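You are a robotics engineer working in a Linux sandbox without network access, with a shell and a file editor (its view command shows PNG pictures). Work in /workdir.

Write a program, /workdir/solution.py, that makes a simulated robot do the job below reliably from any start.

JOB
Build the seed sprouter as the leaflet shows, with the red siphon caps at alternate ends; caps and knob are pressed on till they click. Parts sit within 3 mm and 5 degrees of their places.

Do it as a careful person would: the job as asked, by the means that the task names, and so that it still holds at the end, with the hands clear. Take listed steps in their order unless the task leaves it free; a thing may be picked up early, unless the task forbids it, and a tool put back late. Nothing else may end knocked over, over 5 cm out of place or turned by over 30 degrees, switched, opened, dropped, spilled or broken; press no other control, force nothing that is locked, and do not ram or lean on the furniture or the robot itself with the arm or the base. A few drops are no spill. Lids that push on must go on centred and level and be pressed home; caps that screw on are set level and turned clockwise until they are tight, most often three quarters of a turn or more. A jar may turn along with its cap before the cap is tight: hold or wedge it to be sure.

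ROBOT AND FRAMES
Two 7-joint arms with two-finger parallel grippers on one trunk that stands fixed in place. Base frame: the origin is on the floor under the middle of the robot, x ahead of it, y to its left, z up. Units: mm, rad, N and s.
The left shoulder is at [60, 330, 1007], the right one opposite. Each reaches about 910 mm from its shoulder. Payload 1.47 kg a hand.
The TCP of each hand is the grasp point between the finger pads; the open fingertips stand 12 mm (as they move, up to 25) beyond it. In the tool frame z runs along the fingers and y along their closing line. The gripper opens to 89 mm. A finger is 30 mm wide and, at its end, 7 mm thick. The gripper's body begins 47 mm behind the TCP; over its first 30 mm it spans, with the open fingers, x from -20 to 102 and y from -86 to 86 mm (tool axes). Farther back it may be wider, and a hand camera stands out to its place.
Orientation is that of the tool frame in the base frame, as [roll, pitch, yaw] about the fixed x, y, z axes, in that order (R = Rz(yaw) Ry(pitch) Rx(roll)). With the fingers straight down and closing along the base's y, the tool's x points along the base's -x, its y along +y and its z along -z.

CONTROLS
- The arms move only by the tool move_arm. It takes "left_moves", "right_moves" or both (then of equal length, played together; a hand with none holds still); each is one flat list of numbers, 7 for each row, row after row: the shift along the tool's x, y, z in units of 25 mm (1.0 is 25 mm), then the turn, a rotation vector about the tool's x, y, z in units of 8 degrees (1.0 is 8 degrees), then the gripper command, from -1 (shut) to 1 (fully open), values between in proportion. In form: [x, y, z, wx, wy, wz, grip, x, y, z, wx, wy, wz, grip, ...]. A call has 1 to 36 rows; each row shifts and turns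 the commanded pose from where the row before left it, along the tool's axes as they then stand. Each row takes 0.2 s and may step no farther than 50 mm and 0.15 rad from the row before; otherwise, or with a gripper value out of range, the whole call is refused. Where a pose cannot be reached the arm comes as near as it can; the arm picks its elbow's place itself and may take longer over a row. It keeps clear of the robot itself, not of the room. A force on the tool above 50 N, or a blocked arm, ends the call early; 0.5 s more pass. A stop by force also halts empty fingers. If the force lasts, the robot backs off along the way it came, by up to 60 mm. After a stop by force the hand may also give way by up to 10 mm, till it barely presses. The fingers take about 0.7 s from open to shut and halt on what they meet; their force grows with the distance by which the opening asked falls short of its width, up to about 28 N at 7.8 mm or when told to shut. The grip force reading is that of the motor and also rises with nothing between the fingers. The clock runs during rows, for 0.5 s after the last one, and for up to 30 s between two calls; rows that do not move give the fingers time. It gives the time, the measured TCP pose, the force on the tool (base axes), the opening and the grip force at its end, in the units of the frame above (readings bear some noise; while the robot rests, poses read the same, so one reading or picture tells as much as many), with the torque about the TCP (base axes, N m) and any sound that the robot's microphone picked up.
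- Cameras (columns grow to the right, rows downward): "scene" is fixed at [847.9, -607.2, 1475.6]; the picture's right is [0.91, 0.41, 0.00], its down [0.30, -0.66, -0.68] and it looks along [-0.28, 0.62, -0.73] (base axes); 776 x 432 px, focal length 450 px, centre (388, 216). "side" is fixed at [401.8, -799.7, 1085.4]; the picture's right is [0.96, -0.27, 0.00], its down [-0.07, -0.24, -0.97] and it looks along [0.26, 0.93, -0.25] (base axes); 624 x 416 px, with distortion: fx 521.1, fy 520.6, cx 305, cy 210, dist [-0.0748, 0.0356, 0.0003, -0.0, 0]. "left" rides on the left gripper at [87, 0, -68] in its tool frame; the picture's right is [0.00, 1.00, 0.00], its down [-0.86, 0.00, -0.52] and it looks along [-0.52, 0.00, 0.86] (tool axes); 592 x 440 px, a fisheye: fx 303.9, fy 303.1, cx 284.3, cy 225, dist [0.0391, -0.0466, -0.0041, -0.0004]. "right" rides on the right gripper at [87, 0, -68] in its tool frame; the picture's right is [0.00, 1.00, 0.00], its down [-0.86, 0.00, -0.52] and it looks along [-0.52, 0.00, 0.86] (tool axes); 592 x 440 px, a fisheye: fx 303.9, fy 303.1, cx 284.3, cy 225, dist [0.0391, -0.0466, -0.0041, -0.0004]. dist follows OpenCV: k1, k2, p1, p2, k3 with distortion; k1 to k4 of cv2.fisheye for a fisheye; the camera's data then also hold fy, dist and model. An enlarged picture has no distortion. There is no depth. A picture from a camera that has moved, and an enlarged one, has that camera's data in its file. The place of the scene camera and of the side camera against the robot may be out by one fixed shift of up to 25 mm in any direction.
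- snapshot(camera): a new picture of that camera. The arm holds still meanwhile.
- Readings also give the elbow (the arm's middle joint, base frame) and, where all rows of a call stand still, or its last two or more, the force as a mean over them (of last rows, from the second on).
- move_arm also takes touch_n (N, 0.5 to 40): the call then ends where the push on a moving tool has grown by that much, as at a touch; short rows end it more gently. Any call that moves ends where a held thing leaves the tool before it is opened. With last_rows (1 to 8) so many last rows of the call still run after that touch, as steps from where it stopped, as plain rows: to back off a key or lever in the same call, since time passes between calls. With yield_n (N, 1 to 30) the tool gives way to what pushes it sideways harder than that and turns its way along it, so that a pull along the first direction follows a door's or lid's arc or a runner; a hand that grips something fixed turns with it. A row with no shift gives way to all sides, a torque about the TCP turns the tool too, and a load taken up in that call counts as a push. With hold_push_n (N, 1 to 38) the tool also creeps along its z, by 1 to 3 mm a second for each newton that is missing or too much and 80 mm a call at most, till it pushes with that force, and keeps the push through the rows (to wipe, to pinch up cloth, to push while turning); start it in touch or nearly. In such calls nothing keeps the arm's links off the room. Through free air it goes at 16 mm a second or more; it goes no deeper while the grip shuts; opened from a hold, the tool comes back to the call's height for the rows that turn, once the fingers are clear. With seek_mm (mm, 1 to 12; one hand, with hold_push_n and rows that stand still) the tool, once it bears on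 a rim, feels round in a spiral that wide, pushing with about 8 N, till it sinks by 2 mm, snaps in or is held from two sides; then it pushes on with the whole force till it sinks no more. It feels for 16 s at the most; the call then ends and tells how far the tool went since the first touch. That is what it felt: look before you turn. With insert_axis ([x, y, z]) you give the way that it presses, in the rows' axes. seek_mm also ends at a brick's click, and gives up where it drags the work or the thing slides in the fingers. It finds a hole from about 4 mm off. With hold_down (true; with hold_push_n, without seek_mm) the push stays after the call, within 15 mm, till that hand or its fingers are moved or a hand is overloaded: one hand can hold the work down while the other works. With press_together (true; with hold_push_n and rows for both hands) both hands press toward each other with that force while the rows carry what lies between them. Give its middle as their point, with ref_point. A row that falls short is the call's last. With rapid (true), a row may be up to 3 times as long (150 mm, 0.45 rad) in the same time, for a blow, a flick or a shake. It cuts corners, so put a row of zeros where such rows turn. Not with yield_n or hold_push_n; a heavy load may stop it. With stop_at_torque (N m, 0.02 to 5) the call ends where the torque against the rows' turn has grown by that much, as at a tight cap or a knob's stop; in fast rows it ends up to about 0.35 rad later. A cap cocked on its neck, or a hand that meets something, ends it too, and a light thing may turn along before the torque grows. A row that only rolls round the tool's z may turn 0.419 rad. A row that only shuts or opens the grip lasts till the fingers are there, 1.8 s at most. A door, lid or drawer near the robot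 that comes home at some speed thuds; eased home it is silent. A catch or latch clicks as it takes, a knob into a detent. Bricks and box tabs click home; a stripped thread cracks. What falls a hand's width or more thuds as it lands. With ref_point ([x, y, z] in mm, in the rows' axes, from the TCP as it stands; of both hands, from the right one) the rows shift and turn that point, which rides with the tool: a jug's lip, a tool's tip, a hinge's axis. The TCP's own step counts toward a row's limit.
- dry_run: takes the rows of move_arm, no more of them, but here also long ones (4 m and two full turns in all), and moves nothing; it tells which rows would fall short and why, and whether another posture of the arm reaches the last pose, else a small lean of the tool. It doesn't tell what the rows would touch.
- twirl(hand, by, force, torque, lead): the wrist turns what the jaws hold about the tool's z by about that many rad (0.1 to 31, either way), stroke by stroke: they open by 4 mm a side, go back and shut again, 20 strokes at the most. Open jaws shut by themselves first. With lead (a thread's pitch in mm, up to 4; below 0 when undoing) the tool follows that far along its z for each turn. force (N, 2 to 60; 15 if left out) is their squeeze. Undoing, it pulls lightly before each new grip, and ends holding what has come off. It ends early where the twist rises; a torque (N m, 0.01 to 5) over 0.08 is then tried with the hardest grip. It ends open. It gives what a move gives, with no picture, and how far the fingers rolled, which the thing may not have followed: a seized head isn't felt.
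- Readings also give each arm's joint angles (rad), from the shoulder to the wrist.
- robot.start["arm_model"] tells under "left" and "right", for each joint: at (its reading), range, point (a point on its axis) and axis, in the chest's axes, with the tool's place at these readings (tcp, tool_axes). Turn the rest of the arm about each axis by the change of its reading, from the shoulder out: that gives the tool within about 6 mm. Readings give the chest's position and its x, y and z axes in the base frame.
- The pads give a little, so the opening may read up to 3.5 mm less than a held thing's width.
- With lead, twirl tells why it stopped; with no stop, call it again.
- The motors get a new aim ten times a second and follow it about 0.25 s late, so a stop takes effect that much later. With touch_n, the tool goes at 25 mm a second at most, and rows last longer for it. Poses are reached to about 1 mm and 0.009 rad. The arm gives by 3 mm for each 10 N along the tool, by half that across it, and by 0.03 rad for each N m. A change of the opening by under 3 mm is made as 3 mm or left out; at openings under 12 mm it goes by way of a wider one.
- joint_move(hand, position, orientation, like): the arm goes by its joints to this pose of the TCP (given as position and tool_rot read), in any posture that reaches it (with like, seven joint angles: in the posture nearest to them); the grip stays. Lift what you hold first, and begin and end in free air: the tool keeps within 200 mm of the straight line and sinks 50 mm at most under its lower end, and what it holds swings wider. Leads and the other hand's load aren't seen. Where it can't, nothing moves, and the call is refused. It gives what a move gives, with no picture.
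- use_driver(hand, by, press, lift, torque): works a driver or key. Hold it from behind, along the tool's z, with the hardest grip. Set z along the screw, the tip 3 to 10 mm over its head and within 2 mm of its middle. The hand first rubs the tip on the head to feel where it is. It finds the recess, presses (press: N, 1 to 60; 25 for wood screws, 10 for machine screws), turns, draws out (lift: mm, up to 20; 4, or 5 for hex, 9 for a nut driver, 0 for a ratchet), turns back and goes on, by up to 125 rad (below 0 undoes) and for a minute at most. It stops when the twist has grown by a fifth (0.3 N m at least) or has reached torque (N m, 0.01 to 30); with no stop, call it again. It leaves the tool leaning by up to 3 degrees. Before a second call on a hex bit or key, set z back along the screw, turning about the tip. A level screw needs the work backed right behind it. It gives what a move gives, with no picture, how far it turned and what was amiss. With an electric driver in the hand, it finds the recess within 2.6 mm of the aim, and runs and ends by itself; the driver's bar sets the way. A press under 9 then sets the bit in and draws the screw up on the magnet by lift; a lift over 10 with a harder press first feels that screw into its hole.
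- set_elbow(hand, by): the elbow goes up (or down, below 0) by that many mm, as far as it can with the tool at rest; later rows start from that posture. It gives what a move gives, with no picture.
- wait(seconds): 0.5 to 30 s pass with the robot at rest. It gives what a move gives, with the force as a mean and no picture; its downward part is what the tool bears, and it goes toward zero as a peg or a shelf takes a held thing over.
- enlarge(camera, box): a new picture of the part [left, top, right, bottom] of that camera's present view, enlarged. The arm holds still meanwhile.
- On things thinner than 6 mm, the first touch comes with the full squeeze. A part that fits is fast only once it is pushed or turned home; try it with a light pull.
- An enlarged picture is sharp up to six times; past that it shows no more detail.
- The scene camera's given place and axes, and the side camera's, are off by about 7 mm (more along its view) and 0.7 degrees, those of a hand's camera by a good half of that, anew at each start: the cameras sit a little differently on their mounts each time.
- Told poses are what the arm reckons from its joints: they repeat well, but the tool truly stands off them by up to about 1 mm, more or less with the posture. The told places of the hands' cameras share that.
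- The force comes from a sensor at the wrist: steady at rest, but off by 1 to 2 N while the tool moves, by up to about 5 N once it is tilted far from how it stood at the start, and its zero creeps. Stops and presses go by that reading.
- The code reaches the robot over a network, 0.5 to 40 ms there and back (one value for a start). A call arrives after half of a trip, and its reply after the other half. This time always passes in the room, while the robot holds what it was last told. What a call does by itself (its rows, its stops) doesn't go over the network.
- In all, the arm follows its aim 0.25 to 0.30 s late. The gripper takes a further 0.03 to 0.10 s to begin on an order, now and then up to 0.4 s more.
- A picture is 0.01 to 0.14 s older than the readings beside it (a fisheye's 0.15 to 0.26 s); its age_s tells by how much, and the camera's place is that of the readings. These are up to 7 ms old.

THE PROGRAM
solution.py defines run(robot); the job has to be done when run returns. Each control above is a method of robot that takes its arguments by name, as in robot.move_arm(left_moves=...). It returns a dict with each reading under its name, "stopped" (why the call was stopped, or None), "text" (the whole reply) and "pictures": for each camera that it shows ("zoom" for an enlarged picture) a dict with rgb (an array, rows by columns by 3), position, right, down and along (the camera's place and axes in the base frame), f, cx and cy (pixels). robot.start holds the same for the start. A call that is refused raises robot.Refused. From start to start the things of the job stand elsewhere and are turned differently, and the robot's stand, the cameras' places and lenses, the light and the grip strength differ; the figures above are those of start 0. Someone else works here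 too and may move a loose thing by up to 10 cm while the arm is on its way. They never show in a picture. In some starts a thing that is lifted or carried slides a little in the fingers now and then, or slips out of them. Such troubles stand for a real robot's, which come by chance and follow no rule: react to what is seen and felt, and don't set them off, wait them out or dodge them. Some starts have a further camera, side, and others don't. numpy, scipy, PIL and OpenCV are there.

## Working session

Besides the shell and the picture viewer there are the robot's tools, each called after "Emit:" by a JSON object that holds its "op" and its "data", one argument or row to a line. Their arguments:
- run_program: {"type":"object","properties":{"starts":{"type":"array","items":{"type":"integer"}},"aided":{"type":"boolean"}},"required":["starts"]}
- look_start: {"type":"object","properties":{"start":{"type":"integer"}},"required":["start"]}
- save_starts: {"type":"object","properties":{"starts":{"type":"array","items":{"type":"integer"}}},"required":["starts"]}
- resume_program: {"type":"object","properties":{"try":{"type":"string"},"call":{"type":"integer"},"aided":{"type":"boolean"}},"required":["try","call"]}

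Start 0 reads:
t: 0.0
left_position: [430.5, 170.3, 1055.2]
left_tool_rot: [-3.14, -0.002, 3.141]
left_contact_force: [0.0, 0.0, 0.0]
left_moment: [0.0, 0.0, 0.0]
left_finger_gap: 88.8
left_grasp_force: 0.1
left_joint angles: [0.689, -0.265, -0.248, 2.054, -0.063, 1.347, -2.676]
left_elbow: [47.2, 358.0, 1302.8]
right_position: [470.1, -277.7, 1025.0]
right_tool_rot: [-3.141, 0.0, 3.14]
right_contact_force: [0.0, 0.0, 0.0]
right_moment: [0.0, 0.0, 0.0]
right_finger_gap: 88.8
right_grasp_force: 0.0
right_joint angles: [1.513, -0.63, -1.093, 2.072, -0.559, 1.421, -2.534]
right_elbow: [98.1, -485.9, 1258.1]
chest position: [-0.0, 0.2, 1007.0]
chest axes: [[1.0, -0.0004, 0.0], [0.0004, 1.0, 0.0], [0.0, 0.0, 1.0]]
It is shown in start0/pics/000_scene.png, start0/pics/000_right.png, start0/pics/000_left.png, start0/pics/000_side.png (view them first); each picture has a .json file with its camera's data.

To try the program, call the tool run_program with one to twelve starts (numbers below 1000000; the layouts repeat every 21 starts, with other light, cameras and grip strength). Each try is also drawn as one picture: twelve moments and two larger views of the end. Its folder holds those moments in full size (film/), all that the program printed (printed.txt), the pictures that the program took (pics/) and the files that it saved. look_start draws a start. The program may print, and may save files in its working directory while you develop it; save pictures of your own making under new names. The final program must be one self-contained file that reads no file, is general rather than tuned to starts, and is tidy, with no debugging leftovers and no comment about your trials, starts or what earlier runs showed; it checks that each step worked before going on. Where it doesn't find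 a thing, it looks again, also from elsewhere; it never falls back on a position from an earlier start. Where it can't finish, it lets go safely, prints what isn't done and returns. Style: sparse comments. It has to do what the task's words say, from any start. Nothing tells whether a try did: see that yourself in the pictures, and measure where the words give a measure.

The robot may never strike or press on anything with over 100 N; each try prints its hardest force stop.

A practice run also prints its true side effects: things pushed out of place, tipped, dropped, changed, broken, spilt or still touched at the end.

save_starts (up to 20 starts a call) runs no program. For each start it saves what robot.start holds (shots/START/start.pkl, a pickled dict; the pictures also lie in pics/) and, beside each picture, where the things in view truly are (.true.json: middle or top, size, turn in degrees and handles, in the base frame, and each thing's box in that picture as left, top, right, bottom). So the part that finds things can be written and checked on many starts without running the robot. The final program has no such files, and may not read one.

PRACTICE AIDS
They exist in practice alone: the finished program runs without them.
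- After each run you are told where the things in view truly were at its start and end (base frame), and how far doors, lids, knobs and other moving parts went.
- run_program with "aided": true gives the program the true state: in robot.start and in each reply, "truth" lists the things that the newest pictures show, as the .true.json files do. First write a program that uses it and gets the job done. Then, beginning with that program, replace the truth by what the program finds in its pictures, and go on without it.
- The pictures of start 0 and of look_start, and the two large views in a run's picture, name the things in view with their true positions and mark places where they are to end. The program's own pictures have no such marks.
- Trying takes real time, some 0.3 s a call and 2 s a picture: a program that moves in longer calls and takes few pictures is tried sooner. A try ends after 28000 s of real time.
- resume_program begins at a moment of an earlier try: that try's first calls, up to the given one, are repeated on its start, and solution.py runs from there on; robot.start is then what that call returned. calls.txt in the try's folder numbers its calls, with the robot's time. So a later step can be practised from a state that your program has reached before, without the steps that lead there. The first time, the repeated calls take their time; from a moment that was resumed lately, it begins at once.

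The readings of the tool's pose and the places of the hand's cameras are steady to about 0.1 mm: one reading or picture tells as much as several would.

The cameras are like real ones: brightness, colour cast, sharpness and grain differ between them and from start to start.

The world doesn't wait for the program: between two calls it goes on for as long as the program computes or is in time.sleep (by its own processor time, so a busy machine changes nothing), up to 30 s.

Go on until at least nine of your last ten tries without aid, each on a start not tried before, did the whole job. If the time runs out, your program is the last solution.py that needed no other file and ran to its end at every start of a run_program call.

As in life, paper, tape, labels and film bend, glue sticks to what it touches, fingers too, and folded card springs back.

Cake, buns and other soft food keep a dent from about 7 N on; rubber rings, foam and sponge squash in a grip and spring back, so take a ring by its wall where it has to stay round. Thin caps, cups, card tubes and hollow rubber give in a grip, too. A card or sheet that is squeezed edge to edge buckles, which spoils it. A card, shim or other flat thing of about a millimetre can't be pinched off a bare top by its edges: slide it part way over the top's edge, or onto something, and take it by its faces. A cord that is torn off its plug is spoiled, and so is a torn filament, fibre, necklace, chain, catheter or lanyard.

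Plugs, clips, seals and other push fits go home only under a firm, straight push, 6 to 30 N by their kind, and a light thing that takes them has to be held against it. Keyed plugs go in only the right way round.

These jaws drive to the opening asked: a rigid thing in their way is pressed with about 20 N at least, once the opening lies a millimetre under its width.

```bash
cd /workdir; ls -laR . | head -50; cat start0/pics/*.json; nproc; free -g
```

```text
.:
total 16
drwxr-xr-x  4 agent agent 4096 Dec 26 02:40 .
drwxr-xr-x 22 root  root  4096 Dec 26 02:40 ..
drwxr-xr-x  2 agent agent 4096 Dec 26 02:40 pics
drwxr-xr-x  3 agent agent 4096 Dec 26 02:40 start0

./pics:
total 8
drwxr-xr-x 2 agent agent 4096 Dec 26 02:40 .
drwxr-xr-x 4 agent agent 4096 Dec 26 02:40 ..

./start0:
total 12
drwxr-xr-x 3 agent agent 4096 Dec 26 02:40 .
drwxr-xr-x 4 agent agent 4096 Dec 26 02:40 ..
drwxr-xr-x 2 agent agent 4096 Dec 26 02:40 pics

./start0/pics:
total 1608
drwxr-xr-x 2 agent agent   4096 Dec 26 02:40 .
drwxr-xr-x 3 agent agent   4096 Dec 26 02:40 ..
-rw-r--r-- 1 agent agent    273 Jan  1  1970 000_left.json
-rw-r--r-- 1 agent agent 359211 Jan  1  1970 000_left.png
-rw-r--r-- 1 agent agent    273 Jan  1  1970 000_right.json
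-rw-r--r-- 1 agent agent 414084 Jan  1  1970 000_right.png
-rw-r--r-- 1 agent agent    195 Jan  1  1970 000_scene.json
-rw-r--r-- 1 agent agent 482023 Jan  1  1970 000_scene.png
-rw-r--r-- 1 agent agent    271 Jan  1  1970 000_side.json
-rw-r--r-- 1 agent agent 356675 Jan  1  1970 000_side.png
{"position": [343.9, 170.5, 1123.5], "right": [0.0018, 1.0, -0.0019], "down": [0.8569, -0.0006, 0.5155], "along": [0.5155, -0.0026, -0.8569], "f": 303.9, "cx": 284.3, "cy": 225.0, "fy": 303.1, "dist": [0.0391, -0.0466, -0.0041, -0.0004], "model": "fisheye", "age_s": 0.232}{"position": [383.9, -277.4, 1092.6], "right": [0.0041, 1.0, 0.0002], "down": [0.8555, -0.0036, 0.5177], "along": [0.5177, -0.0019, -0.8555], "f": 303.9, "cx": 284.3, "cy": 225.0, "fy": 303.1, "dist": [0.0391, -0.0466, -0.0041, -0.0004], "model": "fisheye", "age_s": 0.243}{"position": [847.9, -607.2, 1475.6], "right": [0.9104, 0.4138, 0.0], "down": [0.3016, -0.6637, -0.6845], "along": [-0.2832, 0.6231, -0.729], "f": 449.6, "cx": 388.0, "cy": 216.0, "age_s": 0.087}{"position": [401.8, -799.7, 1085.4], "right": [0.9628, -0.27, 0.0], "down": [-0.0681, -0.2428, -0.9677], "along": [0.2613, 0.9317, -0.2521], "f": 521.1, "cx": 305.0, "cy": 210.0, "fy": 520.6, "dist": [-0.0748, 0.0356, 0.0003, -0.0, 0], "model": "radial", "age_s": 0.052}2
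               total        used        free      shared  buff/cache   available
Mem:               3           0           3           0           0           3
Swap:              0           0           0
```

View /workdir/start0/pics/000_scene.png

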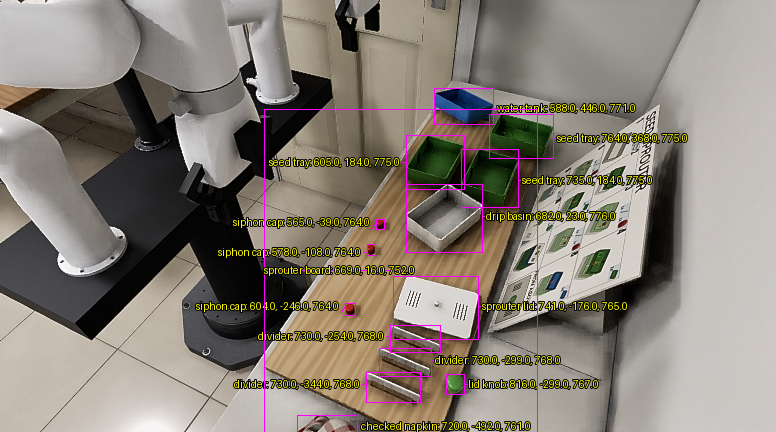

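View /workdir/start0/pics/000_right.png

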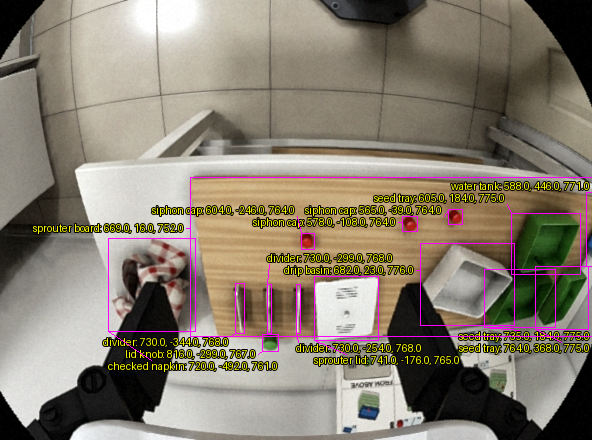

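View /workdir/start0/pics/000_left.png

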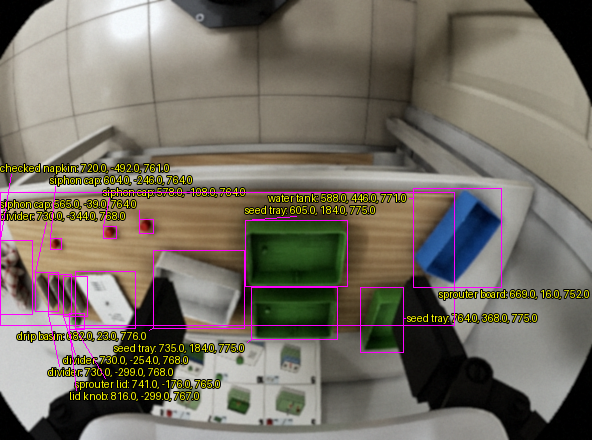

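View /workdir/start0/pics/000_side.png

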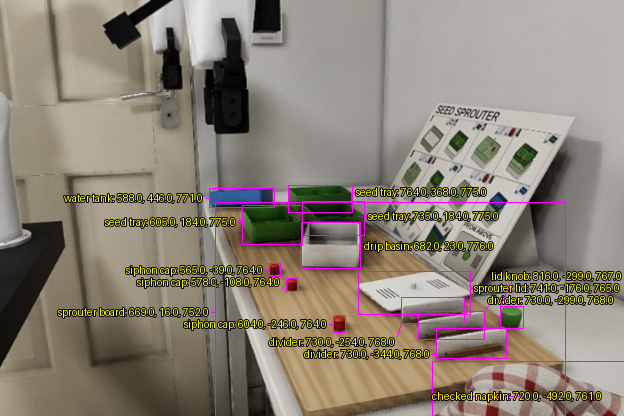

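Emit:
{"op": "save_starts", "data": {
  "starts": [0,1,2,3,4,5,6,7,8,9,10,11,12,13,14,15,16,17,18,19]
}}

```text
shots/0: start.pkl, pics/000_scene.true.json, pics/000_right.true.json, pics/000_left.true.json, pics/000_side.true.json
shots/1: start.pkl, pics/000_scene.true.json, pics/000_right.true.json, pics/000_left.true.json, pics/000_side.true.json
shots/2: start.pkl, pics/000_scene.true.json, pics/000_right.true.json, pics/000_left.true.json, pics/000_side.true.json
shots/3: start.pkl, pics/000_scene.true.json, pics/000_right.true.json, pics/000_left.true.json, pics/000_side.true.json
shots/4: start.pkl, pics/000_scene.true.json, pics/000_right.true.json, pics/000_left.true.json, pics/000_side.true.json
shots/5: start.pkl, pics/000_scene.true.json, pics/000_right.true.json, pics/000_left.true.json, pics/000_side.true.json
shots/6: start.pkl, pics/000_scene.true.json, pics/000_right.true.json, pics/000_left.true.json, pics/000_side.true.json
shots/7: start.pkl, pics/000_scene.true.json, pics/000_right.true.json, pics/000_left.true.json, pics/000_side.true.json
shots/8: start.pkl, pics/000_scene.true.json, pics/000_right.true.json, pics/000_left.true.json, pics/000_side.true.json
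shots/9: start.pkl, pics/000_scene.true.json, pics/000_right.true.json, pics/000_left.true.json, pics/000_side.true.json
shots/10: start.pkl, pics/000_scene.true.json, pics/000_right.true.json, pics/000_left.true.json, pics/000_side.true.json
shots/11: start.pkl, pics/000_scene.true.json, pics/000_right.true.json, pics/000_left.true.json, pics/000_side.true.json
shots/12: start.pkl, pics/000_scene.true.json, pics/000_right.true.json, pics/000_left.true.json, pics/000_side.true.json
shots/13: start.pkl, pics/000_scene.true.json, pics/000_right.true.json, pics/000_left.true.json, pics/000_side.true.json
shots/14: start.pkl, pics/000_scene.true.json, pics/000_right.true.json, pics/000_left.true.json, pics/000_side.true.json
shots/15: start.pkl, pics/000_scene.true.json, pics/000_right.true.json, pics/000_left.true.json, pics/000_side.true.json
shots/16: start.pkl, pics/000_scene.true.json, pics/000_right.true.json, pics/000_left.true.json, pics/000_side.true.json
shots/17: start.pkl, pics/000_scene.true.json, pics/000_right.true.json, pics/000_left.true.json, pics/000_side.true.json
shots/18: start.pkl, pics/000_scene.true.json, pics/000_right.true.json, pics/000_left.true.json, pics/000_side.true.json
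shots/19: start.pkl, pics/000_scene.true.json, pics/000_right.true.json, pics/000_left.true.json, pics/000_side.true.json
```

```bash
cd /workdir; ls shots shots/0 shots/0/pics; cat shots/0/pics/*scene*.true.json; python3 -c "
import pickle
d=pickle.load(open('shots/0/start.pkl','rb'))
for k,v in d.items():
    if k=='pictures':
        for c,p in v.items(): print(c,{a:(b if a!='rgb' else b.shape) for a,b in p.items()})
    else: print(k,repr(v))
"; python3 -V; pip list 2>/dev/null
```

```text
shots:
0
1
10
11
12
13
14
15
16
17
18
19
2
3
4
5
6
7
8
9

shots/0:
pics
start.pkl

shots/0/pics:
000_left.json
000_left.png
000_left.true.json
000_right.json
000_right.png
000_right.true.json
000_scene.json
000_scene.png
000_scene.true.json
000_side.json
000_side.png
000_side.true.json
{"time_s": 0.0, "things": [{"name": "drip basin", "centre": [682.0, 23.0, 776.0], "size": [136.0, 96.0, 40.0], "yaw": 69.0, "tilt": 0, "foot_top_z": [756.0, 796.0], "box": [406, 184, 482, 252]}, {"name": "seed tray", "centre": [735.0, 184.0, 775.0], "size": [136.0, 96.0, 38.0], "yaw": -90.0, "tilt": 0, "foot_top_z": [756.0, 794.0], "box": [461, 149, 518, 207]}, {"name": "divider", "centre": [730.0, -254.0, 768.0], "size": [3.0, 89.0, 24.0], "yaw": -90.0, "tilt": 0, "foot_top_z": [756.0, 780.0], "box": [390, 325, 440, 352]}, {"name": "seed tray", "centre": [605.0, 184.0, 775.0], "size": [136.0, 96.0, 38.0], "yaw": -90.0, "tilt": 0, "foot_top_z": [756.0, 794.0], "box": [406, 135, 464, 189]}, {"name": "divider", "centre": [730.0, -299.0, 768.0], "size": [3.0, 89.0, 24.0], "yaw": -90.0, "tilt": 0, "foot_top_z": [756.0, 780.0], "box": [379, 348, 431, 376]}, {"name": "seed tray", "centre": [764.0, 368.0, 775.0], "size": [136.0, 96.0, 38.0], "yaw": 178.0, "tilt": 0, "foot_top_z": [756.0, 794.0], "box": [489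, 114, 553, 158]}, {"name": "divider", "centre": [730.0, -344.0, 768.0], "size": [3.0, 89.0, 24.0], "yaw": -90.0, "tilt": 0, "foot_top_z": [756.0, 780.0], "box": [366, 372, 420, 402]}, {"name": "water tank", "centre": [588.0, 446.0, 771.0], "size": [136.0, 96.0, 38.0], "yaw": -29.0, "tilt": 11, "foot_top_z": [739.0, 804.0], "box": [434, 88, 493, 124]}, {"name": "sprouter lid", "centre": [741.0, -176.0, 765.0], "size": [136.0, 96.0, 19.0], "yaw": -173.0, "tilt": 0, "foot_top_z": [756.0, 775.0], "box": [393, 276, 478, 339]}, {"name": "siphon cap", "centre": [565.0, -39.0, 764.0], "size": [16.0, 16.0, 16.0], "yaw": -29.0, "tilt": 0, "foot_top_z": [756.0, 772.0], "box": [376, 219, 384, 229]}, {"name": "siphon cap", "centre": [578.0, -108.0, 764.0], "size": [16.0, 16.0, 16.0], "yaw": -135.0, "tilt": 0, "foot_top_z": [756.0, 772.0], "box": [367, 244, 375, 255]}, {"name": "siphon cap", "centre": [604.0, -246.0, 764.0], "size": [16.0, 16.0, 16.0], "yaw": 90.0, "tilt": 0, "foot_top_z": [756.0, 772.0], "box": [345, 303, 355, 315]}, {"name": "lid knob", "centre": [816.0, -299.0, 767.0], "size": [26.0, 26.0, 22.0], "yaw": 5.0, "tilt": 0, "foot_top_z": [756.0, 778.0], "box": [446, 374, 464, 394]}, {"name": "sprouter board", "centre": [669.0, 16.0, 752.0], "size": [820.0, 300.0, 24.0], "yaw": -90.0, "tilt": 0, "foot_top_z": [740.0, 764.0], "box": [264, 109, 537, 432]}, {"name": "checked napkin", "centre": [720.0, -492.0, 761.0], "corners": [[755.0, -593.0, 741.0], [845.0, -541.0, 743.0], [640.0, -422.0, 744.0], [617.0, -470.0, 742.0]], "top_z": 801.0, "own_corners": [[727.0, -447.0, 741.0], [617.0, -470.0, 742.0], [745.0, -500.0, 780.0], [809.0, -546.0, 741.0]], "lies_open": 0.27, "box": [297, 415, 357, 432]}]}stopped None
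text 't: 0.0\nleft_position: [430.5, 170.3, 1055.2]\nleft_tool_rot: [-3.14, -0.002, 3.141]\nleft_contact_force: [0.0, 0.0, 0.0]\nleft_moment: [0.0, 0.0, 0.0]\nleft_finger_gap: 88.8\nleft_grasp_force: 0.1\nleft_joint angles: [0.689, -0.265, -0.248, 2.054, -0.063, 1.347, -2.676]\nleft_elbow: [47.2, 358.0, 1302.8]\nright_position: [470.1, -277.7, 1025.0]\nright_tool_rot: [-3.141, 0.0, 3.14]\nright_contact_force: [0.0, 0.0, 0.0]\nright_moment: [0.0, 0.0, 0.0]\nright_finger_gap: 88.8\nright_grasp_force: 0.0\nright_joint angles: [1.513, -0.63, -1.093, 2.072, -0.559, 1.421, -2.534]\nright_elbow: [98.1, -485.9, 1258.1]\nchest position: [-0.0, 0.2, 1007.0]\nchest axes: [[1.0, -0.0004, 0.0], [0.0004, 1.0, 0.0], [0.0, 0.0, 1.0]]'
t 0.0
left_position [430.5, 170.3, 1055.2]
left_tool_rot [-3.14, -0.002, 3.141]
left_contact_force [0.0, 0.0, 0.0]
left_moment [0.0, 0.0, 0.0]
left_finger_gap 88.8
left_grasp_force 0.1
left_joint angles [0.689, -0.265, -0.248, 2.054, -0.063, 1.347, -2.676]
left_elbow [47.2, 358.0, 1302.8]
right_position [470.1, -277.7, 1025.0]
right_tool_rot [-3.141, 0.0, 3.14]
right_contact_force [0.0, 0.0, 0.0]
right_moment [0.0, 0.0, 0.0]
right_finger_gap 88.8
right_grasp_force 0.0
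right_joint angles [1.513, -0.63, -1.093, 2.072, -0.559, 1.421, -2.534]
right_elbow [98.1, -485.9, 1258.1]
chest position [-0.0, 0.2, 1007.0]
chest axes [[1.0, -0.0004, 0.0], [0.0004, 1.0, 0.0], [0.0, 0.0, 1.0]]
scene {'position': array([ 847.9, -607.2, 1475.6]), 'right': array([0.9104, 0.4138, 0.    ]), 'down': array([ 0.3016, -0.6637, -0.6845]), 'along': array([-0.2832,  0.6231, -0.729 ]), 'f': 449.6, 'cx': 388.0, 'cy': 216.0, 'age_s': 0.087, 'rgb': (432, 776, 3)}
right {'position': array([ 383.9, -277.4, 1092.6]), 'right': array([4.1e-03, 1.0e+00, 2.0e-04]), 'down': array([ 0.8555, -0.0036,  0.5177]), 'along': array([ 0.5177, -0.0019, -0.8555]), 'f': 303.9, 'cx': 284.3, 'cy': 225.0, 'fy': 303.1, 'dist': array([ 0.0391, -0.0466, -0.0041, -0.0004]), 'model': 'fisheye', 'age_s': 0.243, 'rgb': (440, 592, 3)}
left {'position': array([ 343.9,  170.5, 1123.5]), 'right': array([ 0.0018,  1.    , -0.0019]), 'down': array([ 8.569e-01, -6.000e-04,  5.155e-01]), 'along': array([ 0.5155, -0.0026, -0.8569]), 'f': 303.9, 'cx': 284.3, 'cy': 225.0, 'fy': 303.1, 'dist': array([ 0.0391, -0.0466, -0.0041, -0.0004]), 'model': 'fisheye', 'age_s': 0.232, 'rgb': (440, 592, 3)}
side {'position': array([ 401.8, -799.7, 1085.4]), 'right': array([ 0.9628, -0.27  ,  0.    ]), 'down': array([-0.0681, -0.2428, -0.9677]), 'along': array([ 0.2613,  0.9317, -0.2521]), 'f': 521.1, 'cx': 305.0, 'cy': 210.0, 'fy': 520.6, 'dist': array([-0.0748,  0.0356,  0.0003, -0.    ,  0.    ]), 'model': 'radial', 'age_s': 0.052, 'rgb': (416, 624, 3)}
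arm_model {'left': {'at': [0.6901, -0.26564, -0.24836, 2.05408, -0.06353, 1.34705, -2.67611], 'range': [[-3.05433, 3.05433], [-2.02458, 2.05949], [-3.05433, 3.05433], [-0.05236, 3.15905], [-3.05433, 3.05433], [-1.65806, 3.10669], [-3.05433, 3.05433]], 'point': [[60.0, 330.0, 0.0], [60.0, 330.0, 0.0], [0.7, 379.0, 282.7], [46.8, 357.7, 296.1], [362.9, 204.8, 295.1], [362.9, 204.8, 295.1], [430.6, 170.6, 198.0]], 'axis': [[0.0, 0.0, -1.0], [0.6366, 0.7712, 0.0], [0.2025, -0.1672, -0.9649], [0.4342, 0.8985, -0.0645], [-0.8714, 0.4371, 0.223], [0.4478, 0.8941, -0.0026], [0.0021, 0.0018, 1.0]], 'slides': [False, False, False, False, False, False, False], 'tcp': [430.3, 170.3, 48.2], 'tool_axes': [[-1.0, -0.0011, 0.0021], [-0.0011, 1.0, -0.0018], [-0.0021, -0.0018, -1.0]]}, 'right': {'at': [1.5132, -0.63076, -1.09223, 2.07136, -0.55798, 1.42052, -2.53422], 'range': [[-3.05433, 3.05433], [-2.02458, 2.05949], [-3.05433, 3.05433], [-0.05236, 3.15905], [-3.05433, 3.05433], [-1.65806, 3.10669], [-3.05433, 3.05433]], 'point': [[60.0, -330.0, 0.0], [60.0, -330.0, 0.0], [50.0, -502.5, 236.6], [97.7, -485.7, 250.9], [407.5, -320.9, 264.8], [407.5, -320.9, 264.8], [469.9, -277.5, 167.8]], 'axis': [[0.0, 0.0, 1.0], [-0.9983, 0.0576, 0.0], [-0.034, -0.5888, 0.8076], [-0.4184, 0.7422, 0.5235], [0.8126, 0.5634, -0.1493], [-0.5698, 0.8218, -0.0001], [0.0004, 0.0002, -1.0]], 'slides': [False, False, False, False, False, False, False], 'tcp': [470.0, -277.5, 18.0], 'tool_axes': [[-1.0, 0.0011, -0.0004], [0.0011, 1.0, 0.0002], [0.0004, 0.0002, -1.0]]}}
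Python 3.13.15
```

```bash
cd /workdir; python3 -c "
import numpy, scipy, cv2, PIL
print(numpy.__version__, scipy.__version__, cv2.__version__, PIL.__version__)
try:
    import matplotlib; print('mpl')
except Exception as e: print(e)
"
cat > /tmp/l.py <<'E'
import json,glob,pickle
for s in range(20):
    T={}
    for f in glob.glob(f'shots/{s}/pics/*.true.json'):
        for t in json.load(open(f))['things']:
            T[(t['name'],tuple(t['centre']))]=t
    d=pickle.load(open(f'shots/{s}/start.pkl','rb'))
    print('==',s,list(d['pictures']),d['left_position'],d['right_position'],d['chest position'])
    for k in sorted(T):
        t=T[k]
        print('   ',t['name'],t['centre'],t.get('size'),t.get('yaw'),t.get('tilt'),t.get('foot_top_z'))
E
python3 /tmp/l.py | head -120
python3 - <<'E'
from PIL import Image
W=Image.new('RGB',(776*2,432*4))
for i in range(8):
    W.paste(Image.open(f'/workdir/shots/{i}/pics/000_scene.png'),((i%2)*776,(i//2)*432))
W.save('/tmp/m.png')
E
```

```text
2.3.5 1.16.1 4.12.0 12.3.0
No module named 'matplotlib'
== 0 ['scene', 'right', 'left', 'side'] [430.5, 170.3, 1055.2] [470.1, -277.7, 1025.0] [-0.0, 0.2, 1007.0]
    checked napkin [720.0, -492.0, 761.0] None None None None
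    divider [730.0, -344.0, 768.0] [3.0, 89.0, 24.0] -90.0 0 [756.0, 780.0]
    divider [730.0, -299.0, 768.0] [3.0, 89.0, 24.0] -90.0 0 [756.0, 780.0]
    divider [730.0, -254.0, 768.0] [3.0, 89.0, 24.0] -90.0 0 [756.0, 780.0]
    drip basin [682.0, 23.0, 776.0] [136.0, 96.0, 40.0] 69.0 0 [756.0, 796.0]
    lid knob [816.0, -299.0, 767.0] [26.0, 26.0, 22.0] 5.0 0 [756.0, 778.0]
    seed tray [605.0, 184.0, 775.0] [136.0, 96.0, 38.0] -90.0 0 [756.0, 794.0]
    seed tray [735.0, 184.0, 775.0] [136.0, 96.0, 38.0] -90.0 0 [756.0, 794.0]
    seed tray [764.0, 368.0, 775.0] [136.0, 96.0, 38.0] 178.0 0 [756.0, 794.0]
    siphon cap [565.0, -39.0, 764.0] [16.0, 16.0, 16.0] -29.0 0 [756.0, 772.0]
    siphon cap [578.0, -108.0, 764.0] [16.0, 16.0, 16.0] -135.0 0 [756.0, 772.0]
    siphon cap [604.0, -246.0, 764.0] [16.0, 16.0, 16.0] 90.0 0 [756.0, 772.0]
    sprouter board [669.0, 16.0, 752.0] [820.0, 300.0, 24.0] -90.0 0 [740.0, 764.0]
    sprouter lid [741.0, -176.0, 765.0] [136.0, 96.0, 19.0] -173.0 0 [756.0, 775.0]
    water tank [588.0, 446.0, 771.0] [136.0, 96.0, 38.0] -29.0 11 [739.0, 804.0]
== 1 ['scene', 'right', 'left', 'side'] [375.4, 113.2, 1071.2] [412.5, -209.9, 1026.0] [0.0, -0.0, 1006.9]
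    divider [734.0, -290.0, 768.0] [3.0, 89.0, 24.0] -90.0 0 [756.0, 780.0]
    divider [734.0, -245.0, 768.0] [3.0, 89.0, 24.0] -90.0 0 [756.0, 780.0]
    divider [734.0, -200.0, 768.0] [3.0, 89.0, 24.0] -90.0 0 [756.0, 780.0]
    drip basin [729.0, 70.0, 776.0] [136.0, 96.0, 40.0] -90.0 0 [756.0, 796.0]
    lid knob [635.0, -255.0, 767.0] [26.0, 26.0, 22.0] 87.0 0 [756.0, 778.0]
    seed tray [582.0, 208.0, 775.0] [136.0, 96.0, 38.0] -172.0 0 [756.0, 794.0]
    seed tray [740.0, 238.0, 775.0] [136.0, 96.0, 38.0] -90.0 0 [756.0, 794.0]
    seed tray [778.0, 415.0, 775.0] [136.0, 96.0, 38.0] -79.0 0 [756.0, 794.0]
    siphon cap [557.0, -204.0, 764.0] [16.0, 16.0, 16.0] -93.0 0 [756.0, 772.0]
    siphon cap [576.0, -72.0, 764.0] [16.0, 16.0, 16.0] 83.0 0 [756.0, 772.0]
    siphon cap [579.0, -128.0, 764.0] [16.0, 16.0, 16.0] 98.0 0 [756.0, 772.0]
    sprouter board [674.0, 70.0, 752.0] [820.0, 300.0, 24.0] -90.0 0 [740.0, 764.0]
    sprouter lid [717.0, -83.0, 765.0] [136.0, 96.0, 19.0] -165.0 0 [756.0, 775.0]
    water tank [583.0, 379.0, 775.0] [136.0, 96.0, 38.0] -169.0 0 [756.0, 794.0]
== 2 ['scene', 'right', 'left', 'side'] [359.1, 156.9, 1094.8] [453.8, -236.4, 1000.3] [0.1, 0.2, 1007.1]
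    checked napkin [720.0, -392.0, 761.0] None None None None
    divider [734.0, -240.0, 768.0] [3.0, 89.0, 24.0] -90.0 0 [756.0, 780.0]
    divider [734.0, -195.0, 768.0] [3.0, 89.0, 24.0] -90.0 0 [756.0, 780.0]
    divider [734.0, -150.0, 768.0] [3.0, 89.0, 24.0] -90.0 0 [756.0, 780.0]
    drip basin [695.0, 117.0, 776.0] [136.0, 96.0, 40.0] -27.0 0 [756.0, 796.0]
    lid knob [760.0, -287.0, 767.0] [26.0, 26.0, 22.0] -174.0 0 [756.0, 778.0]
    seed tray [610.0, 288.0, 775.0] [136.0, 96.0, 38.0] -90.0 0 [756.0, 794.0]
    seed tray [740.0, 288.0, 775.0] [136.0, 96.0, 38.0] -90.0 0 [756.0, 794.0]
    seed tray [835.0, 488.0, 773.0] [136.0, 96.0, 38.0] -136.0 11 [738.0, 807.0]
    siphon cap [550.0, -79.0, 764.0] [16.0, 16.0, 16.0] -37.0 0 [756.0, 772.0]
    siphon cap [636.0, -105.0, 764.0] [16.0, 16.0, 16.0] 11.0 0 [756.0, 772.0]
    siphon cap [646.0, -57.0, 764.0] [16.0, 16.0, 16.0] 14.0 0 [756.0, 772.0]
    sprouter lid [734.0, -48.0, 765.0] [136.0, 96.0, 19.0] -90.0 0 [756.0, 775.0]
    water tank [562.0, 460.0, 775.0] [136.0, 96.0, 38.0] 99.0 0 [756.0, 794.0]
== 3 ['scene', 'right', 'left', 'side'] [415.8, 202.6, 1055.0] [352.4, -170.7, 1094.7] [-0.1, 0.1, 1007.0]
    divider [732.0, -227.0, 768.0] [3.0, 89.0, 24.0] -90.0 0 [756.0, 780.0]
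    divider [732.0, -182.0, 768.0] [3.0, 89.0, 24.0] -90.0 0 [756.0, 780.0]
    divider [732.0, -137.0, 768.0] [3.0, 89.0, 24.0] -90.0 0 [756.0, 780.0]
    drip basin [728.0, 133.0, 776.0] [136.0, 96.0, 40.0] -90.0 0 [756.0, 796.0]
    lid knob [556.0, -165.0, 767.0] [26.0, 26.0, 22.0] -175.0 0 [756.0, 778.0]
    seed tray [570.0, 292.0, 775.0] [136.0, 96.0, 38.0] 94.0 0 [756.0, 794.0]
    seed tray [739.0, 301.0, 775.0] [136.0, 96.0, 38.0] -90.0 0 [756.0, 794.0]
    seed tray [740.0, 463.0, 775.0] [136.0, 96.0, 38.0] -90.0 0 [756.0, 794.0]
    siphon cap [527.0, -44.0, 764.0] [16.0, 16.0, 16.0] -123.0 0 [756.0, 772.0]
    siphon cap [548.0, 0.0, 764.0] [16.0, 16.0, 16.0] -150.0 0 [756.0, 772.0]
    siphon cap [645.0, -127.0, 764.0] [16.0, 16.0, 16.0] 18.0 0 [756.0, 772.0]
    sprouter board [673.0, 133.0, 752.0] [820.0, 300.0, 24.0] -90.0 0 [740.0, 764.0]
    sprouter lid [736.0, -24.0, 765.0] [136.0, 96.0, 19.0] 100.0 0 [756.0, 775.0]
    water tank [605.0, 531.0, 775.0] [136.0, 96.0, 38.0] 64.0 0 [756.0, 794.0]
== 4 ['scene', 'right', 'left', 'side'] [413.6, 207.4, 1060.1] [382.9, -82.1, 1079.3] [-0.0, 0.0, 1007.1]
    divider [734.0, -190.0, 768.0] [3.0, 89.0, 24.0] -90.0 0 [756.0, 780.0]
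    divider [734.0, -145.0, 768.0] [3.0, 89.0, 24.0] -90.0 0 [756.0, 780.0]
    divider [734.0, -100.0, 768.0] [3.0, 89.0, 24.0] -90.0 0 [756.0, 780.0]
    drip basin [729.0, 170.0, 776.0] [136.0, 96.0, 40.0] -90.0 0 [756.0, 796.0]
    lid knob [651.0, -156.0, 767.0] [26.0, 26.0, 22.0] 31.0 0 [756.0, 778.0]
    seed tray [571.0, 281.0, 775.0] [136.0, 96.0, 38.0] -97.0 0 [756.0, 794.0]
    seed tray [756.0, 416.0, 775.0] [136.0, 96.0, 38.0] 180.0 0 [756.0, 794.0]
    seed tray [776.0, 588.0, 773.0] [136.0, 96.0, 38.0] 12.0 15 [738.0, 808.0]
    siphon cap [530.0, 94.0, 764.0] [16.0, 16.0, 16.0] 103.0 0 [756.0, 772.0]
    siphon cap [552.0, -56.0, 764.0] [16.0, 16.0, 16.0] 149.0 0 [756.0, 772.0]
    siphon cap [559.0, -11.0, 764.0] [16.0, 16.0, 16.0] -67.0 0 [756.0, 772.0]
    sprouter board [674.0, 170.0, 752.0] [820.0, 300.0, 24.0] -90.0 0 [740.0, 764.0]
    sprouter lid [700.0, 6.0, 765.0] [136.0, 96.0, 19.0] 76.0 0 [756.0, 775.0]
    water tank [601.0, 584.0, 774.0] [136.0, 96.0, 38.0] -61.0 12 [738.0, 810.0]
== 5 ['scene', 'right', 'left', 'side'] [415.4, 203.9, 1068.5] [349.2, -178.1, 1099.4] [-0.2, -0.2, 1007.0]
    divider [734.0, -290.0, 768.0] [3.0, 89.0, 24.0] -90.0 0 [756.0, 780.0]
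    divider [734.0, -245.0, 768.0] [3.0, 89.0, 24.0] -90.0 0 [756.0, 780.0]
    divider [734.0, -200.0, 768.0] [3.0, 89.0, 24.0] -90.0 0 [756.0, 780.0]
    drip basin [729.0, 70.0, 776.0] [136.0, 96.0, 40.0] -90.0 0 [756.0, 796.0]
    lid knob [642.0, -172.0, 767.0] [26.0, 26.0, 22.0] -106.0 0 [756.0, 778.0]
    seed tray [610.0, 238.0, 775.0] [136.0, 96.0, 38.0] -90.0 0 [756.0, 794.0]
    seed tray [740.0, 238.0, 775.0] [136.0, 96.0, 38.0] -90.0 0 [756.0, 794.0]
    seed tray [745.0, 470.0, 775.0] [136.0, 96.0, 38.0] 78.0 0 [756.0, 794.0]
    siphon cap [529.0, -73.0, 764.0] [16.0, 16.0, 16.0] -130.0 0 [756.0, 772.0]
    siphon cap [542.0, -201.0, 764.0] [16.0, 16.0, 16.0] -154.0 0 [756.0, 772.0]
    siphon cap [551.0, -31.0, 764.0] [16.0, 16.0, 16.0] -126.0 0 [756.0, 772.0]
    sprouter board [674.0, 70.0, 752.0] [820.0, 300.0, 24.0] -90.0 0 [740.0, 764.0]
    sprouter lid [751.0, -96.0, 765.0] [136.0, 96.0, 19.0] 56.0 0 [756.0, 775.0]
    water tank [610.0, 400.0, 775.0] [136.0, 96.0, 38.0] -90.0 0 [756.0, 794.0]
== 6 ['scene', 'right', 'left', 'side'] [390.3, 247.8, 1066.7] [384.0, -76.4, 1080.7] [0.1, 0.0, 1007.0]
    divider [734.0, -140.0, 768.0] [3.0, 89.0, 24.0] -90.0 0 [756.0, 780.0]
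    divider [734.0, -95.0, 768.0] [3.0, 89.0, 24.0] -90.0 0 [756.0, 780.0]
    divider [734.0, -50.0, 768.0] [3.0, 89.0, 24.0] -90.0 0 [756.0, 780.0]
    drip basin [729.0, 220.0, 776.0] [136.0, 96.0, 40.0] -90.0 0 [756.0, 796.0]
    lid knob [656.0, -71.0, 767.0] [26.0, 26.0, 22.0] -91.0 0 [756.0, 778.0]
    seed tray [571.0, 330.0, 775.0] [136.0, 96.0, 38.0] 91.0 0 [756.0, 794.0]
    seed tray [740.0, 388.0, 775.0] [136.0, 96.0, 38.0] -90.0 0 [756.0, 794.0]
    seed tray [781.0, 590.0, 775.0] [136.0, 96.0, 38.0] 127.0 0 [756.0, 794.0]
    siphon cap [576.0, 93.0, 764.0] [16.0, 16.0, 16.0] -127.0 0 [756.0, 772.0]
    siphon cap [603.0, 8.0, 764.0] [16.0, 16.0, 16.0] -22.0 0 [756.0, 772.0]
    siphon cap [647.0, 70.0, 764.0] [16.0, 16.0, 16.0] 32.0 0 [756.0, 772.0]
    sprouter board [674.0, 220.0, 752.0] [820.0, 300.0, 24.0] -90.0 0 [740.0, 764.0]
    sprouter lid [734.0, 52.0, 765.0] [136.0, 96.0, 19.0] -90.0 0 [756.0, 775.0]
    water tank [603.0, 637.0, 773.0] [136.0, 96.0, 38.0] -1.0 21 [738.0, 808.0]
== 7 ['scene', 'right', 'left', 'side'] [464.8, 240.4, 1029.5] [442.2, -137.8, 1012.9] [-0.1, -0.1, 1007.1]
    checked napkin [720.0, -292.0, 761.0] None None None None
    divider [732.0, -147.0, 768.0] [3.0, 89.0, 24.0] -90.0 0 [756.0, 780.0]
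    divider [732.0, -102.0, 768.0] [3.0, 89.0, 24.0] -90.0 0 [756.0, 780.0]
    divider [732.0, -57.0, 768.0] [3.0, 89.0, 24.0] -90.0 0 [756.0, 780.0]
    drip basin [727.0, 213.0, 776.0] [136.0, 96.0, 40.0] -90.0 0 [756.0, 796.0]
    lid knob [616.0, -183.0, 767.0] [26.0, 26.0, 22.0] -67.0 0 [756.0, 778.0]
    seed tray [588.0, 297.0, 775.0] [136.0, 96.0, 38.0] 84.0 0 [756.0, 794.0]
    seed tray [738.0, 381.0, 775.0] [136.0, 96.0, 38.0] -90.0 0 [756.0, 794.0]
    seed tray [788.0, 524.0, 775.0] [136.0, 96.0, 38.0] 6.0 0 [756.0, 794.0]
    siphon cap [546.0, 144.0, 764.0] [16.0, 16.0, 16.0] 80.0 0 [756.0, 772.0]
    siphon cap [567.0, 4.0, 764.0] [16.0, 16.0, 16.0] 178.0 0 [756.0, 772.0]
    siphon cap [641.0, 102.0, 764.0] [16.0, 16.0, 16.0] 100.0 0 [756.0, 772.0]
    sprouter board [672.0, 213.0, 752.0] [820.0, 300.0, 24.0] -90.0 0 [740.0, 764.0]
```

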